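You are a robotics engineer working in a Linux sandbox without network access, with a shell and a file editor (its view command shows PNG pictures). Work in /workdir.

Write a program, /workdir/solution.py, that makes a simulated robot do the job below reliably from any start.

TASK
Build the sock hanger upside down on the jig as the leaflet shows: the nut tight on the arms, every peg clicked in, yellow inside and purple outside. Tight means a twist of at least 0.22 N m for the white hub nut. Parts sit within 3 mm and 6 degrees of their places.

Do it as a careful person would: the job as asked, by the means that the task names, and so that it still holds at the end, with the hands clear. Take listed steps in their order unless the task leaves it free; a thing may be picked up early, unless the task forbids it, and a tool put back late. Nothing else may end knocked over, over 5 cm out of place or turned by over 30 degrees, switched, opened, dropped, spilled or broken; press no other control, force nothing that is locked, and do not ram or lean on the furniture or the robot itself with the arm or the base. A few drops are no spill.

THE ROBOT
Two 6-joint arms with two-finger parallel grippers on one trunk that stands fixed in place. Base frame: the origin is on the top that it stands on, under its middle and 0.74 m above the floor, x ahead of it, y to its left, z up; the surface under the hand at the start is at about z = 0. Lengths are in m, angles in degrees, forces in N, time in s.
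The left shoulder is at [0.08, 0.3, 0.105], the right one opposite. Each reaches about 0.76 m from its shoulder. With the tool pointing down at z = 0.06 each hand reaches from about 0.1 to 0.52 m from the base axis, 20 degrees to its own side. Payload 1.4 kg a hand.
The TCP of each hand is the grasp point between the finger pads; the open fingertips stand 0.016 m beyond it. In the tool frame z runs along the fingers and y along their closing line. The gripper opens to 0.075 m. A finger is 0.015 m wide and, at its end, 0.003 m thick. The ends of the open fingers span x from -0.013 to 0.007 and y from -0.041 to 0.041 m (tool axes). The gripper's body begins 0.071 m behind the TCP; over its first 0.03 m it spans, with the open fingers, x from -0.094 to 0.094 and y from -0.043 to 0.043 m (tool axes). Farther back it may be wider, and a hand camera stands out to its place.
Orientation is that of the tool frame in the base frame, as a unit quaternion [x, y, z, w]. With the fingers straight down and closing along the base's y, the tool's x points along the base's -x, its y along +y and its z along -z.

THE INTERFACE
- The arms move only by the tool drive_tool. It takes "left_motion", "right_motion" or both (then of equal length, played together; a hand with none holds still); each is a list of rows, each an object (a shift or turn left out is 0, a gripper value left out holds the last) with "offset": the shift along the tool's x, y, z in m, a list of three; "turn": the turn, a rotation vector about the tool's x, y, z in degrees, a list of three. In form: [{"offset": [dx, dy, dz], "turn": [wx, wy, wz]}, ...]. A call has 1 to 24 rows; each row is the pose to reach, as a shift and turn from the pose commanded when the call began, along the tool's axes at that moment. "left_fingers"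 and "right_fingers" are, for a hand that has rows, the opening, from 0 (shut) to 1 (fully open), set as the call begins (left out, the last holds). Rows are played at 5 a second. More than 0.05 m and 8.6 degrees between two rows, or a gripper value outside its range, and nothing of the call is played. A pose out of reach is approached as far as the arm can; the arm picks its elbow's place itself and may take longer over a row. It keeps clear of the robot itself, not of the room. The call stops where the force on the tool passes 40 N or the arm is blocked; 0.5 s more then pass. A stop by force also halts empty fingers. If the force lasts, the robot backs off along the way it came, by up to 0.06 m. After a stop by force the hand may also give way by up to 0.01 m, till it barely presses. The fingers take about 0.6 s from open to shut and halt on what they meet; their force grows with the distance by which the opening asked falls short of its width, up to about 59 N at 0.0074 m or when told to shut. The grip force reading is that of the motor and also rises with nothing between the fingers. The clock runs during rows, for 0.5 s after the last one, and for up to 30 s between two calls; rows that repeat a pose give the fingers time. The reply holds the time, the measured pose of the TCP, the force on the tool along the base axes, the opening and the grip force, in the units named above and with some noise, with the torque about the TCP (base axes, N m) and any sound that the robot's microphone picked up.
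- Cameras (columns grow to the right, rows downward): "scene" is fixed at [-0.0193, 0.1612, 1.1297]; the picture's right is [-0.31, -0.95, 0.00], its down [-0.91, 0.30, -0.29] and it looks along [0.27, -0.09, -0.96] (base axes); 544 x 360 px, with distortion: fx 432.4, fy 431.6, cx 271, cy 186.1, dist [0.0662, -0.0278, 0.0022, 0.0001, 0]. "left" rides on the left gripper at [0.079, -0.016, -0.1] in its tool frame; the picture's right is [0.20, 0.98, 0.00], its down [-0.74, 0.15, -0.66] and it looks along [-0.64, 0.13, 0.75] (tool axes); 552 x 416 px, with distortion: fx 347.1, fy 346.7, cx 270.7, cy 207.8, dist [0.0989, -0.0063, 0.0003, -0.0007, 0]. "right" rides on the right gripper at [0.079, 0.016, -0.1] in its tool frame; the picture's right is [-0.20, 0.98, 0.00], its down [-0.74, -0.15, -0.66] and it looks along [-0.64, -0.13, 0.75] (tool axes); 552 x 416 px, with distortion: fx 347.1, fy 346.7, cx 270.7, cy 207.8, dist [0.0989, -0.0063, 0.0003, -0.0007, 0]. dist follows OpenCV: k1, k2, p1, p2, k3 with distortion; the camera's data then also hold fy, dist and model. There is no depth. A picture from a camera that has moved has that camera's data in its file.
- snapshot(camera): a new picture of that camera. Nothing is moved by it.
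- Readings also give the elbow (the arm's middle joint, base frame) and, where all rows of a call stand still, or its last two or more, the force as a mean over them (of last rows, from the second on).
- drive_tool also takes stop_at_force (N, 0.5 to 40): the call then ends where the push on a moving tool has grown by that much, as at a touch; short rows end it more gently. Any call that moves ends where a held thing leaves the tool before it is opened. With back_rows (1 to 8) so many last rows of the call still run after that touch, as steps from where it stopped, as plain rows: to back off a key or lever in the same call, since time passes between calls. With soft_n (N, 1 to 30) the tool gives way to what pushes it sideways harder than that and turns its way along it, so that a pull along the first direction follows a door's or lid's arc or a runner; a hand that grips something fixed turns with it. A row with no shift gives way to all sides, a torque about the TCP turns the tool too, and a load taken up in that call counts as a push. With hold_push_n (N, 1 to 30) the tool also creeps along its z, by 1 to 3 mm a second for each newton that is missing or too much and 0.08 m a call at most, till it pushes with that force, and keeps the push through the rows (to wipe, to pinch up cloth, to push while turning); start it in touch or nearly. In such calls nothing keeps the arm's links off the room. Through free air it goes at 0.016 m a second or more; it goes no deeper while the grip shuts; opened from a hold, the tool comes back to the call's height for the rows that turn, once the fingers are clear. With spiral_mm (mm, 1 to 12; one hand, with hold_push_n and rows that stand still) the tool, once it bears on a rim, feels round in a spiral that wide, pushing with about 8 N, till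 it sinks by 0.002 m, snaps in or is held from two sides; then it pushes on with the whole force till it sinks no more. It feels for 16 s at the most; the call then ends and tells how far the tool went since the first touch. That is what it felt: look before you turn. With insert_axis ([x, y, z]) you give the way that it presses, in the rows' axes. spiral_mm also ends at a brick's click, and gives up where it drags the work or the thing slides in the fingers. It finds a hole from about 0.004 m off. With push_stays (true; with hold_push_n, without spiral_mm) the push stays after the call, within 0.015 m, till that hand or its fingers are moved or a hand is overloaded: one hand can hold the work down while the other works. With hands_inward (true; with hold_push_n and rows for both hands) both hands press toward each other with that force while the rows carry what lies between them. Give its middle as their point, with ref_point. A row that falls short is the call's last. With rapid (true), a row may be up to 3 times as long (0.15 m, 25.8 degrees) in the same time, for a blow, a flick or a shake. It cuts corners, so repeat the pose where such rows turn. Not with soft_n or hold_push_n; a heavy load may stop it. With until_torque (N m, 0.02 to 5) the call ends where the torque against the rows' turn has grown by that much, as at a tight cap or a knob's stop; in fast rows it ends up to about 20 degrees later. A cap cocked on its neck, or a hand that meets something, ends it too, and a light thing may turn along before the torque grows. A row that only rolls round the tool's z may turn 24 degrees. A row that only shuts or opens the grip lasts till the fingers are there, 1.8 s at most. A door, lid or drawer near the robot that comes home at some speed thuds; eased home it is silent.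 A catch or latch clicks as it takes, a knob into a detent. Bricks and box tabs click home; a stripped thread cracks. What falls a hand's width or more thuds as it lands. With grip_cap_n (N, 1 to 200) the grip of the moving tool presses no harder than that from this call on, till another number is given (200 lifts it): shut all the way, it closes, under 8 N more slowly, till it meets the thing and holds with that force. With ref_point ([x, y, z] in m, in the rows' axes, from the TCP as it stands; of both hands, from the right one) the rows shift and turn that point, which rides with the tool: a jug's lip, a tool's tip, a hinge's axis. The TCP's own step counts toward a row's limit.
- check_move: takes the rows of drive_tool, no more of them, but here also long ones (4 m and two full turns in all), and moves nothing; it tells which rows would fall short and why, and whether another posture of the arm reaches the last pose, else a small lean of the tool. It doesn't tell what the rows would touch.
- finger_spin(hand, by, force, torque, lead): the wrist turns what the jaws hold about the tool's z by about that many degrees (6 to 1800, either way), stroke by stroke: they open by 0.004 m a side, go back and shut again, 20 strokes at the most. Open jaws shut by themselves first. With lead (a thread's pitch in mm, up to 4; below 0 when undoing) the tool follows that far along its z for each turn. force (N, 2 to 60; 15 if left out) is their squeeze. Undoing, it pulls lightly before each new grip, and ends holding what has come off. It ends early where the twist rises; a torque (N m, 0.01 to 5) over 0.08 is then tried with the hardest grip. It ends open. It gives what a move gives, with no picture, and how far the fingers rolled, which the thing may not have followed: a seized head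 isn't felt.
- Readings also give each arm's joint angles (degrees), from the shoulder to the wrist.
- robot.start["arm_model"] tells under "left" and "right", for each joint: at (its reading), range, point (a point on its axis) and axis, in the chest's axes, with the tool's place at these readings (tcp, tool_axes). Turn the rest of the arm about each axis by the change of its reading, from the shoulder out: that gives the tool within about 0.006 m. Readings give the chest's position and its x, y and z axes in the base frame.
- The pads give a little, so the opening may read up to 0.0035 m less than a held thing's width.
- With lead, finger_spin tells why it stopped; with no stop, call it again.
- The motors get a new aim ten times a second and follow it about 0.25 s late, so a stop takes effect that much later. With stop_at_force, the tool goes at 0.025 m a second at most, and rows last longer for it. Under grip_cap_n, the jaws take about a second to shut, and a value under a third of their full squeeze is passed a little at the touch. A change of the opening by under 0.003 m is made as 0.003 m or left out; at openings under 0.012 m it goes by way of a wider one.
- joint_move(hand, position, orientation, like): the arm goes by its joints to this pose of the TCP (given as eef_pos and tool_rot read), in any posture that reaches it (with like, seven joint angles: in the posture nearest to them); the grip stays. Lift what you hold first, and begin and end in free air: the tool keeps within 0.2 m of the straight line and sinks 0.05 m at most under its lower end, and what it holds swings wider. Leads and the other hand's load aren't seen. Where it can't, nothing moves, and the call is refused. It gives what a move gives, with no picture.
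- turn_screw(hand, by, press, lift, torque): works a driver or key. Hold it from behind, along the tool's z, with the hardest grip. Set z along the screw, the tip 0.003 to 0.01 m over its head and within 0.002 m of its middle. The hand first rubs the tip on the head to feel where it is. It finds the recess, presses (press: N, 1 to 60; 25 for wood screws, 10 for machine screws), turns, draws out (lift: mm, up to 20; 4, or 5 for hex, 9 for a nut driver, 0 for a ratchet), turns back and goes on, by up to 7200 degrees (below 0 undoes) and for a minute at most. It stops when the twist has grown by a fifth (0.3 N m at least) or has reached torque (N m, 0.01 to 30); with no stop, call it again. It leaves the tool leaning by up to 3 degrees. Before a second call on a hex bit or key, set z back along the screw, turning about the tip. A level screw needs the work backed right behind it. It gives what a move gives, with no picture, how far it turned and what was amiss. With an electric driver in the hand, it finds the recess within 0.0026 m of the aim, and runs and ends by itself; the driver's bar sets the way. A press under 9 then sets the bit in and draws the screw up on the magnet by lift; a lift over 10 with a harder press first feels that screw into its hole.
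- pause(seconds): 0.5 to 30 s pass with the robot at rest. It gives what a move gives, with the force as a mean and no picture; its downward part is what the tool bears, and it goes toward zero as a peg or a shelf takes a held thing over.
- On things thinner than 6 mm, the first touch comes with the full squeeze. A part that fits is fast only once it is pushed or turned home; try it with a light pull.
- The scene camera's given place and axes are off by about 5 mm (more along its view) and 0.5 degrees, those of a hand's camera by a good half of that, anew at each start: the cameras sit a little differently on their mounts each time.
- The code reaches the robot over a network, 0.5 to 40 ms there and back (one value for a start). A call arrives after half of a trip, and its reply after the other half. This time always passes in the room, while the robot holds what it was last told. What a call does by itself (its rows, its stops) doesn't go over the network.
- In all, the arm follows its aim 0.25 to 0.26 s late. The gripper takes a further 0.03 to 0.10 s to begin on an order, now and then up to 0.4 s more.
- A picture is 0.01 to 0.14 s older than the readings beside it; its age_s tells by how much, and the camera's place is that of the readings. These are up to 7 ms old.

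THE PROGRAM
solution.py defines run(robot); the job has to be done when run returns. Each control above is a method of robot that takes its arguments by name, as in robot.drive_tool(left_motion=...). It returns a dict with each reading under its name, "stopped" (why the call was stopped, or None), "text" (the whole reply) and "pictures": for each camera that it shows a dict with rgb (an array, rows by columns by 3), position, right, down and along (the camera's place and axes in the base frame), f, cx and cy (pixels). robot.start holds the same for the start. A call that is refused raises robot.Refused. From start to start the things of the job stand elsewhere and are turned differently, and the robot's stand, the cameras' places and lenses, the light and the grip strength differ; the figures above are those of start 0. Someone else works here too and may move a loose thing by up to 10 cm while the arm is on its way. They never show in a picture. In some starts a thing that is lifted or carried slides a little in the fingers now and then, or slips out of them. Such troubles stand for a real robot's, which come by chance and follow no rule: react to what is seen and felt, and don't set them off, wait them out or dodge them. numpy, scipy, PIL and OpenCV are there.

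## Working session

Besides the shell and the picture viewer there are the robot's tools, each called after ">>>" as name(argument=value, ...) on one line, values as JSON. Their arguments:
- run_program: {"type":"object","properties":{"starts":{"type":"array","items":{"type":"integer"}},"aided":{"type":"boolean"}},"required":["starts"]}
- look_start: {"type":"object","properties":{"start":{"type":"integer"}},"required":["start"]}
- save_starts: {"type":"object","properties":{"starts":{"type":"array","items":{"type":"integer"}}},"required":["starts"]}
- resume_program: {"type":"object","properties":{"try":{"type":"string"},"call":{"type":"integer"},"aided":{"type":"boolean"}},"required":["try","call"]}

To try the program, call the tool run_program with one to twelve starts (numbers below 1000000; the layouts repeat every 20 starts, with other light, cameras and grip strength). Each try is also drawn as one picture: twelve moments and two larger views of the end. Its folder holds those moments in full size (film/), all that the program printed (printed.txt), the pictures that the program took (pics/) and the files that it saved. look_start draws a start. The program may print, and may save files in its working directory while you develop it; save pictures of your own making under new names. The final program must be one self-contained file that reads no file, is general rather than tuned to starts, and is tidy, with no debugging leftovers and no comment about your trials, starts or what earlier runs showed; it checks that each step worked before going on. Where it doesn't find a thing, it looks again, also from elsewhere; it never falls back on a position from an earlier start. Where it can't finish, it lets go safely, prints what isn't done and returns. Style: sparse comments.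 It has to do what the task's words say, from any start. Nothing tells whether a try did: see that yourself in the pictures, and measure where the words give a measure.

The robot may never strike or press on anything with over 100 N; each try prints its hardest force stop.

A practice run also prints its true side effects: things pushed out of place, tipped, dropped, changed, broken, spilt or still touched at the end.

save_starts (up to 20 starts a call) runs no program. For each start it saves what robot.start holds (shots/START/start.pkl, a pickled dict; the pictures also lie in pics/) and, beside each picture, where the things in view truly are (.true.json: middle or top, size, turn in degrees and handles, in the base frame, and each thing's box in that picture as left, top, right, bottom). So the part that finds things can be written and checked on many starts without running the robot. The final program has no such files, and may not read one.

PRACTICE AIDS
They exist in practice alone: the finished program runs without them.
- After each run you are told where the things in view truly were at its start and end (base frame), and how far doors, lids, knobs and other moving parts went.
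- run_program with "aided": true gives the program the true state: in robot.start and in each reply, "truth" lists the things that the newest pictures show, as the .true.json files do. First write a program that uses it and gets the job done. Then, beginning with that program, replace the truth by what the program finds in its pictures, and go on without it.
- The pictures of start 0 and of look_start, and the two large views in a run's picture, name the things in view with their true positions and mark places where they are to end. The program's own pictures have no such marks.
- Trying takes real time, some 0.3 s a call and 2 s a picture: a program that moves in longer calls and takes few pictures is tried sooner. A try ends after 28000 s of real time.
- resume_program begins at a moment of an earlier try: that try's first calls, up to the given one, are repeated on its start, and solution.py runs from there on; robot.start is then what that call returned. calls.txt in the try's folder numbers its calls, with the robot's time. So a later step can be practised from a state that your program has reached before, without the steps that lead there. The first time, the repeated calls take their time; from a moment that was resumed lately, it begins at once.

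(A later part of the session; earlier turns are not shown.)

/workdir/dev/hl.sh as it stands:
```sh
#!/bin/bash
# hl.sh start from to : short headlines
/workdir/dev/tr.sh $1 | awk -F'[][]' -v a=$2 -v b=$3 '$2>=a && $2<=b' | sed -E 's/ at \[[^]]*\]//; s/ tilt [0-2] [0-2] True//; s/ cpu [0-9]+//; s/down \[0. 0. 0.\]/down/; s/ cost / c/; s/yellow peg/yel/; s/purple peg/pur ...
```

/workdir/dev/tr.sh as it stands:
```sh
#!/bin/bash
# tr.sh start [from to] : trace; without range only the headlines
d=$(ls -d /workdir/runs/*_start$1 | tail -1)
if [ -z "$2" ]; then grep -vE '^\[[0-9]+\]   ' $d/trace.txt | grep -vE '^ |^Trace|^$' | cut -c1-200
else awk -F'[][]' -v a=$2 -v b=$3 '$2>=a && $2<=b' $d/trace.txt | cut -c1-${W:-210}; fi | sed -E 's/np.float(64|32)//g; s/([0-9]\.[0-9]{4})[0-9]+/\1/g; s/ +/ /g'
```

```bash
cd /workdir/dev; ./hl.sh 413 1295 2440 | sed -E 's/swung /s/' | tr '\n' ' ' | cut -c1-4200; echo; echo; ./hl.sh 407 858 1070 | cut -c1-120
```

```text
[1295] s-1.71 0.2796 [1318] s1.264 0.5066 [1342] s-0.4873 -0.1985 [1364] s1.38 0.1149 [1386] s-1.342 0.0319 [1408] s1.78 0.1228 [1427] s-0.3623 0.177 [1446] s-0.5032 0.1357 [1467] s-0.8594 0.0677 [1470] s-0.5092 0.0682 [1473] s1.864 0.0625 [1476] s-0.773 0.0489 [1479] s1.079 0.0963 [1482] s-0.205 0.1308 [1485] s2.064 0.0880 [1488] twist pur 0.5131 -1.497 [1491] twist pur 0.5961 -2.879 [1497] twist pur 0.7694 -1.152 [1497] strays [-0.66 3.41 -1.39 1.96 -0.48 3.45 -0.2 3.87 -0.93 2.42 -0.02 3.91] [1522] s-1.475 -0.718 [1545] s1.662 -0.1889 [1567] s-0.6465 -0.4496 [1588] s-0.1044 -0.3262 [1610] s1.465 0.2993 [1632] s-0.3409 -0.4538 [1654] s-0.9313 -0.4897 [1676] s1.704 -0.0661 [1698] s-1.239 -0.3804 [1717] s0.9614 -0.435 [1737] s-0.2914 -0.1541 [1756] s-0.2587 -0.198 [1759] s-0.2386 -0.2387 [1762] s-0.5515 -0.3087 [1765]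 s-0.2108 -0.2859 [1768] s0.7945 -0.3101 [1771] s-0.0766 -0.3302 [1774] s-1.311 -0.3663 [1777] twist pur 0.5752 -2.854 [1780] twist pur 0.6393 -2.211 [1785] twist pur 0.846 -1.465 [1788] twist pur 0.512 -2.753 [1788] strays [-0.38 -1.06 -0.48 1.54 -0.21 -2.4 -1.07 -1.74 -1.17 0.85 -0.89 -3.09] [1813] s-0.9593 -0.2789 [1835] s2.07 -0.2593 [1857] s0.6058 -0.453 [1879] s1.877 -0.0851 [1901] s-0.9212 -0.4497 [1923] s1.357 0.0348 [1943] s-0.5842 0.1234 [1962] s-0.4018 -0.1485 [1965] s-0.5312 -0.1385 [1968] s-0.2393 -0.165 [1971] s-0.3959 -0.0800 [1974] s0.5945 -0.0182 [1977] s-0.2651 -0.2794 [1980] s1.626 -0.1724 [1983] twist pur 0.559 -5.796 [2001] s0.8383 -0.0159 [2004] twist pur 1.034 -0.4573 [2007] twist pur 0.6451 -2.846 [2010] twist pur 0.507 -3.119 [2028] s0.3889 0.0925 [2031] twist pur 3.931 3.248 [2049] s0.5233 -0.1101 [2049] strays [-1. -0.44 0.93 1.69 -0.6 2.71 -1.24 -0.68 0.69 1.45 -0.84 2.47] [2084] s0.9477 -4.944 [2122] s0.9505 -4.942 [2142] s5.371 -2.115 [2190] s1.536 -0.2457 [2226] s1.536 1.823 [2245] s-0.2451 2.431 [2267] s1.235 4.026 [2290] s-2.513 3.158 [2293] s-0.9564 3.045 [2296] s1.428 3.328 [2299] s-2.688 2.555 [2302] s0.2098 2.915 [2305] s1.989 2.834 [2308] s1.835 2.63 [2333] covers pur [(0.0), (0.0961), (0.0027)] [2333] search pur [0.5 0.03 0.08] [2339] DRAG False [2342] SETBACK the pur can't be reached ['install', 'make_reachable'] [2342] DRAG False [2345] SETBACK the pur can't be reached ['install', 'make_reachable'] [2345] DRAG (array([0.09, 0.02, 0. ]), 0.0, (2.2806)) [2354] search pur [0.55 0.1 0.01] [2358] search pur [0.48 0.18 0.08] [2362] search pur [0.48 0.07 0.08] [2365] PICK pur [0.5 0.09 0.08] left c14.58 w 0.0155 lean 12 13 to [ 0.2 -0.2 0.01] tilt 89 90 False [2378] gripped pur 0.0146 0.0155 ((0.0009), 0.0846) [2380] changed False [2380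] PUT pur [0.5 0.08 0.09] left c9.905 w 0.0146 lean 16 12 to [ 0.2 -0.2 0.01] tilt 92 90 False [2390] PICK pur [ 0.19 -0.18 0.01] right c6.604 w 0.0155 lean 35 53 to [0.51 0.03 0.1 ] tilt 91 4 True [2407] gripped pur 0.0152 0.0155 ((0.0005), 0.0878) [2410] PUT pur [ 0.19 -0.18 0.02] right c3.952 w 0.0152 lean 35 53 to [0.51 0.03 0.1 ] tilt 91 4 True [2421] down [-2.37 -2.04 -5.28] [2422] SETBACK the pur does not go in ['install', '_fake', 'set_down'] [2422] PUT pur [0.5 0.03 0.14] right c6.261 w 0.0152 lean 52 54 to [0.51 0.03 0.1 ] tilt 6 4 True [2433] down [-1.99 -3.17 -7.98] [2434] SETBACK the pur does not go in ['install', '_fake', 'set_down'] [2434] PUT pur [0.5 0.03 0.14] right c6.146 w 0.0152 lean 52 32 to [ 0.19 -0.17 0.01] tilt 6 90 False 


[858] PICK yel [ 0.38 -0.23 0.01] right c14.6 w 0.0155 lean 15 16 to [0.1 0.09 0.01] tilt 91 90 False
[874] gripped yel 0.0145 0.0155 ((0.0005), 0.2573)
[876] changed False
[876] PUT yel [ 0.38 -0.23 0.02] right c11.8 w 0.0145 lean 15 18 to [0.1 0.09 0.01] tilt 93 90 False
[895] PICK yel [0.08 0.11 0.01] left c14.54 w 0.0155 lean 16 15 to [0.19 0.43 0.01] tilt 91 90 False
[920] gripped yel 0.0147 0.0155 ((0.0003), 0.0439)
[922] changed False
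[922] PUT yel [0.08 0.1 0.02] left c11.1 w 0.0147 lean 16 13 to [0.22 0.3 0.01] tilt 93 90 False
[933] PICK yel [0.24 0.32 0.01] left c13.72 w 0.0155 lean 1 1 to [0.16 0.43 0.01] tilt 91 90 False
[947] gripped yel 0.0149 0.0155 ((0.0011), 0.2656)
[949] changed False
[949] PUT yel [0.23 0.31 0.02] left c10.94 w 0.0149 lean 3 3 to [0.16 0.43 0.01] tilt 93 90 False
[959] PICK yel [0.14 0.45 0.01] left c13.79 w 0.0155 lean 3 2 to [0.16 0.43 0.01] tilt 91 90 False
[973] gripped yel 0.0149 0.0155 ((0.0004), 0.2070)
[975] changed False
[975] PUT yel [0.14 0.45 0.02] left c10.94 w 0.0149 lean 4 0 to [0.16 0.43 0.01] tilt 94 90 False
[985] PICK yel [0.14 0.45 0.01] left c13.8 w 0.0155 lean 1 2 to [0.16 0.43 0.01] tilt 91 90 False
[999] gripped yel 0.0147 0.0155 ((0.0005), 0.2146)
[1001] changed False
[1001] PUT yel [0.14 0.45 0.02] left c10.96 w 0.0147 lean 2 4 to [0.16 0.43 0.01] tilt 94 90 False
[1011] PICK yel [0.14 0.45 0.01] left c13.75 w 0.0155 lean 1 2 to [0.16 0.43 0.01] tilt 91 90 False
[1027] gripped yel 0.0146 0.0155 ((0.0004), 0.0390)
[1029] changed False
[1029] PUT yel [0.14 0.45 0.02] left c10.96 w 0.0146 lean 1 4 to [0.16 0.43 0.01] tilt 94 90 False
[1039] PICK yel [0.14 0.45 0.01] left c13.76 w 0.0155 lean 1 0 to [0.16 0.43 0.01] tilt 91 90 False
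[1053] gripped yel 0.0147 0.0155 ((0.0008), 0.0988)
[1055] changed False
[1055] PUT yel [0.15 0.45 0.02] left c10.96 w 0.0147 lean 1 3 to [0.16 0.43 0.01] tilt 94 90 False
[1065] SETBACK the yel does not stay as it is put ['install']
[1065] PICK yel [0.14 0.45 0.01] left c13.77 w 0.0155 lean 1 1 to [0.19 0.4 0.01] tilt 91 90 False
```

```bash
cd /workdir/dev; cat sv.py; grep -n "stops so far" ../runs/057_start404/trace.txt | head -1 | cut -c1-220; for s in 413 404 418; do grep -E "force|blocked" ../runs/057_start$s/trace.txt | cut -c1-200 | head -5; done
```

```text
# sv.py run k|a-b ... [raw] [z=x0,y0,x1,y1] [c=cols] [s=scale]: overlays of snapshots
from off import *
A=sys.argv[1:]; O=dict(a.split('=') for a in A if '=' in a); ims=[]; L=loadlog(A[0]); ks=[]
for a in A[1:]:
    if a[0]=='@': L=loadlog(a[1:])
    elif a[0].isdigit(): lo,hi=(a.split('-')*2)[:2]; ks+=[(L,k) for k in range(int(lo),min(int(hi)+1,len(L))) if L[k]['call']=='snapshot']
z=[int(x) for x in O.get('z','0,0,552,416').split(',')]; c=int(O.get('c',min(len(ks),3 if len(ks)<7 else 4 if len(ks)<17 else 5))); s=float(O.get('s',min(1650/c,900)/(z[2]-z[0])))
for L,k in ks:
    w,h,v=restore(L,k)
    im=draw(w,v,s,h.parts[2:] if 'raw' in A else None)[int(z[1]*s):int(z[3]*s),int(z[0]*s):int(z[2]*s)].copy()
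    ims.append(cv2.putText(im,f'{k}{h.side[0]}',(5,22),0,.7,(0,255,255),2))
mos(ims,'/workdir/v/a.png',c)
727:[727]    r 1267 tcp [382.59 -29.21 123.07] lag [-41.23 -27.41 -72.37] F [1.5, 2.0, 3.3] M [-0.05, 0.05, 0.01] w 0.0151 60.1 stopped in row 2 (right hand): the force on the tool passed its limit at 40 N (the readings 
[2068]    l 3097 tcp [516.51  18.01 148.3 ] lag [-39.68  24.58  25.75] F [-16.33, 11.28, -14.46] M [-0.07, -0.06, -0.03] w 0.0198 0.1 stopped in row 1 (left hand): the force on the tool passed its lim
[2106]    l 3162 tcp [512.72  11.09 149.99] lag [-37.82  26.94  24.31] F [-10.53, 7.42, -11.46] M [-0.04, -0.08, -0.02] w 0.02 0 stopped in row 1 (left hand): the force on the tool passed its limit at
[2355]    l 3608 tcp [590.5  106.65  91.42] lag [-25.99   6.95  19.54] F [-30.89, 10.85, -16.66] M [0.05, -0.11, 0.01] w 0.004 0.1 stopped in row 1 (left hand): the force on the tool passed its limit 
[727]    r 1267 tcp [382.59 -29.21 123.07] lag [-41.23 -27.41 -72.37] F [1.5, 2.0, 3.3] M [-0.05, 0.05, 0.01] w 0.0151 60.1 stopped in row 2 (right hand): the force on the tool passed its limit at 40 
[769]    r 1306 tcp [404.56  35.83 125.03] lag [-28.19 -23.55 -73.32] F [3.6, 2.8, 2.7] M [0.0, 0.0, 0.01] w 0.0109 51.6 stopped in row 3 (right hand): the force on the tool passed its limit at 40 N (
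[1222]    r 1936 tcp [225.5   56.26 114.89] lag [ -72.23 -158.42 -168.16] F [-0.7, -1.6, 3.0] M [-0.15, 0.01, -0.19] w 0.0151 52.4 stopped in row 3 (right hand): the arm was blocked; the commanded pos
```

```bash
cd /workdir/dev; W=150 ./tr.sh 413 2049 2086 | sed "s/{'stops.*//"; python sv.py 057:413 2049-2086 2122 c=3
```

```text
[2049] look jig 96 s39 r4 x0|arm 92 s43 r6 x0|arm 59 s43 r7 x0|arm 84 s59 r3 x1|arm 49 s42 r3 x0|arm 79 s59 r3 x3|hub 72 s50 r2 x0|nut 78 s94 r3 x1|
[2049] swung 0.5233 -0.1101
[2049] strays [-1. -0.44 0.93 1.69 -0.6 2.71 -1.24 -0.68 0.69 1.45 -0.84 2.47]
[2050] l 3072 tcp [296.06 70.32 211.11] lag [0.42 0.33 0.87] F [0.02, -0.11, -0.09] M [-0.03, 0.01, 0.0] w 0.026 0.1 
[2051] l 3076 tcp [488.22 43.74 152.31] lag [-0.12 -0.02 1.36] F [-8.0, 4.3, -4.4] M [-0.02, -0.04, 0.03] w 0.026 0 
[2053] look blo 97 s52 r6 x41|yel 47 s72 r7 x9|pur 37 s79 r5 x5|lea 72 s25 r16 x7|blo 98 s53 r8 x21|pur 38 s79 r5 x4 +0pegs
[2054] l 3080 tcp [491.97 41.98 140.41] lag [-0.48 -0.67 1.86] F [-3.1, 1.7, -1.7] M [0.01, 0.0, 0.02] w 0.026 0.1 settle [-0.35 -0.49 1.72]
[2055] look blo 98 s48 r6 x0|yel 51 s79 r6 x4|pur 41 s78 r5 x16 +0pegs
[2056] l 3082 tcp [496.73 38.36 123.73] lag [ 0.93 0.32 -0.63] F [-2.0, 1.7, -1.0] M [-0.03, 0.0, -0.06] w 0.026 0.1 
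[2057] l 3084 tcp [496.76 38.33 123.78] lag [0.65 0.21 1.28] F [-3.5, 2.1, -1.6] M [-0.01, -0.01, 0.0] w 0.026 0.1 settle [0.68 0.17 1.15]
[2058] l 3087 tcp [496.85 38.42 121.01] lag [0.55 0.11 4.28] F [0.94, -0.67, 0.4] M [0.02, 0.03, 0.01] w 0.0116 19.1 
[2059] l 3088 tcp [495.89 36.45 122.71] lag [-0.54 -1.21 4.52] F [2.6, -2.1, 1.4] M [0.0, 0.07, 0.05] w 0.0116 18.4 
[2060] l 3088 tcp [495.29 35.25 124.48] lag [-0.7 -1.82 0.4 ] F [-2.3, 2.3, -1.9] M [-0.09, -0.09, -0.01] w 0.0116 18.1 
[2061] l 3089 tcp [494.91 34.14 121.32] lag [-1.71 -2.88 4.3 ] F [2.0, -1.1, 1.5] M [-0.01, 0.01, 0.01] w 0.0116 18.7 
[2062] l 3090 tcp [493.66 32.98 125.88] lag [-0.86 -2.25 1.52] F [-2.5, 1.6, -2.6] M [-0.12, -0.07, -0.02] w 0.0116 18.5 
[2063] l 3091 tcp [493.95 33.07 123.01] lag [-1.38 -1.71 3.19] F [7.5, -4.6, 3.1] M [0.01, 0.03, 0.02] w 0.0116 18 
[2064] l 3092 tcp [493.86 33.18 121.91] lag [-1.28 -1.81 4.29] F [3.84, -2.42, 1.71] M [0.03, 0.03, 0.01] w 0.0256 0 
[2065] l 3094 tcp [485.43 37.65 149.69] lag [-1.35 -0.77 -0.36] F [-0.4, 1.2, -0.6] M [0.0, -0.05, 0.01] w 0.0256 0.1 
[2066] l 3095 tcp [506.81 23.18 195.97] lag [-29.48 18.58 -23.85] F [-5.2, 3.5, -4.3] M [-0.47, -0.68, 0.01] w 0.0256 0 
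[2068] l 3097 tcp [516.51 18.01 148.3 ] lag [-39.68 24.58 25.75] F [-16.33, 11.28, -14.46] M [-0.07, -0.06, -0.03] w 0.0198 0.1 stopped in row 1
[2069] l 3098 tcp [511.6 21.25 148.96] lag [ 4.69 -3.1 -0.41] F [-2.51, 1.83, -0.98] M [-0.01, 0.02, -0.06] w 0.0112 14.4 
[2070] l 3101 tcp [448.39 13.27 223.27] lag [-42.17 28.58 -25.18] F [0.4, -0.1, -0.3] M [-0.05, -0.06, 0.04] w 0.0048 0.1 stopped in row 11 (left
[2071] l 3102 tcp [423.78 74.43 160.08] lag [-0.98 1.54 -0.99] F [2.4, -2.8, 2.2] M [0.0, -0.01, 0.08] w 0.0048 0.1 
[2073] look arm 31 s46 r10 x26|arm 1 s43 r12 x0|blo 96 s57 r5 x16|nut 19 s25 r8 x17|yel 2 s90 r11 x10|yel 9 s94 r10 x1|pur 1 s84 r14 x0|pur 4 s100 r
[2074] l 3106 tcp [426.09 79.78 161.67] lag [ 1.13 0.11 -1.65] F [3.3, -2.4, 2.5] M [0.07, 0.0, -0.02] w 0.0048 0.1 
[2076] look arm 0 s32 r12 x0|arm 17 s31 r13 x49|blo 81 s80 r5 x5|yel 0 s82 r11 x0|yel 8 s59 r13 x8|yel 5 s95 r11 x9|pur 0 s38 r14 x0|pur 3 s82 r15 x
[2077] l 3111 tcp [425.88 52.8 162.48] lag [ 0.55 -0.6 -0.64] F [0.1, 1.0, -0.8] M [-0.02, 0.03, 0.03] w 0.0048 0 
[2079] look arm 34 s35 r7 x18|arm 61 s51 r11 x83|arm 9 s40 r7 x4|arm 76 s29 r7 x58|hub 21 s45 r6 x5|nut 37 s95 r6 x22|yel 48 s99 r10 x151|yel 23 s94
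[2080] l 3117 tcp [234.81 470.04 194.63] lag [-0.6 0.19 -0.05] F [0.7, 0.8, 0.5] M [0.02, 0.02, 0.02] w 0.0048 0.2 
[2082] r 3123 tcp [454.78 -20.86 123.04] lag [0.17 1.61 0.29] F [-1.6, -0.3, -0.3] M [-0.05, 0.02, -0.04] w 0.0044 0 
[2084] look arm 29 s53 r6 x0|arm 64 s32 r5 x11|nut 19 s68 r4 x3|yel 29 s86 r5 x1|yel 1 s37 r4 x0|yel 34 s41 r7 x31|yel 34 s62 r4 x6|pur 28 s81 r6 x4
[2084] swung 0.9477 -4.944
[2085] r 3129 tcp [ 227.61 -501.5 206.64] lag [-1.6 -0.29 0.25] F [2.9, -2.8, 3.3] M [0.05, 0.0, 0.07] w 0.0044 0 
```

View /workdir/v/a.png

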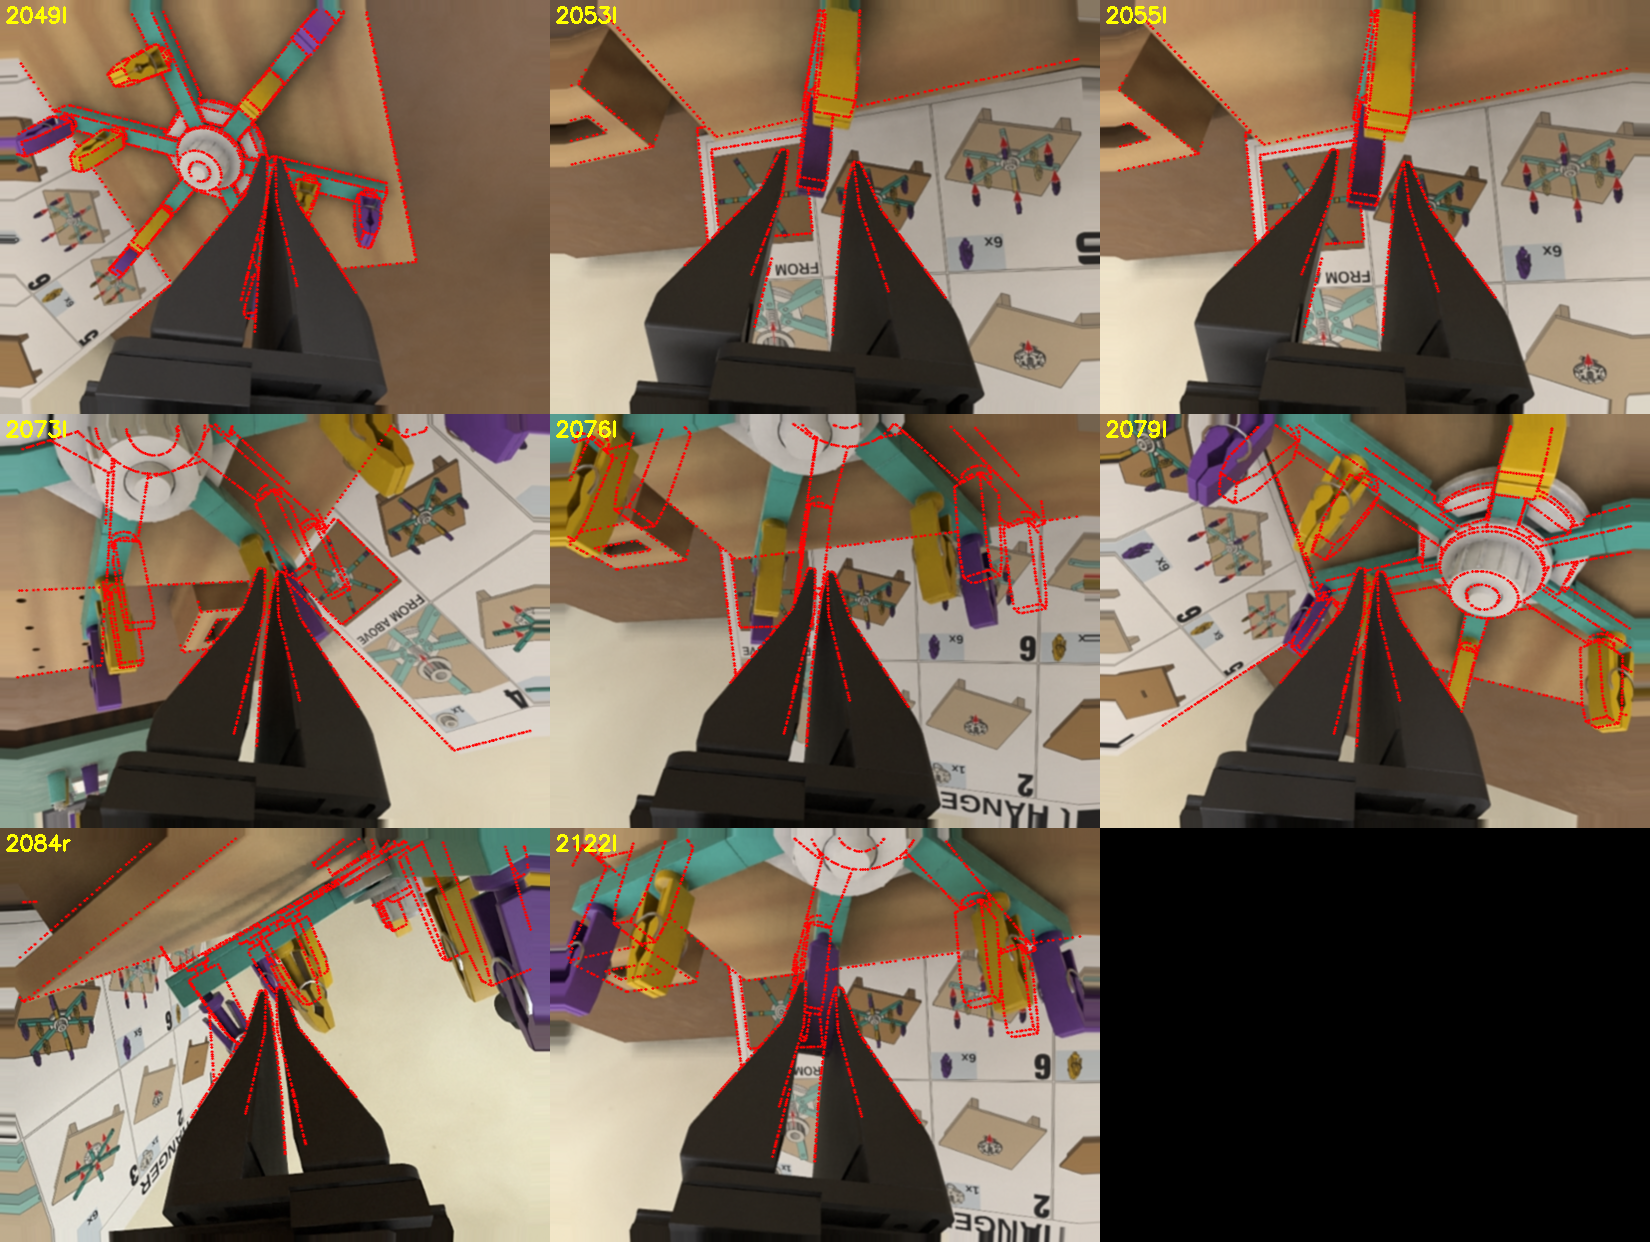

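```bash
cd /workdir; wc -l src/*.py; md5sum solution.py final_e.py
```

```text
   193 src/kin.py
   121 src/look.py
    91 src/models.py
   361 src/motion.py
   381 src/plan.py
   132 src/shape.py
   597 src/task.py
   198 src/vision.py
   795 src/world.py
  2869 total
a189937ef0ed7d3eb47f505fc07416c5  solution.py
a189937ef0ed7d3eb47f505fc07416c5  final_e.py
```

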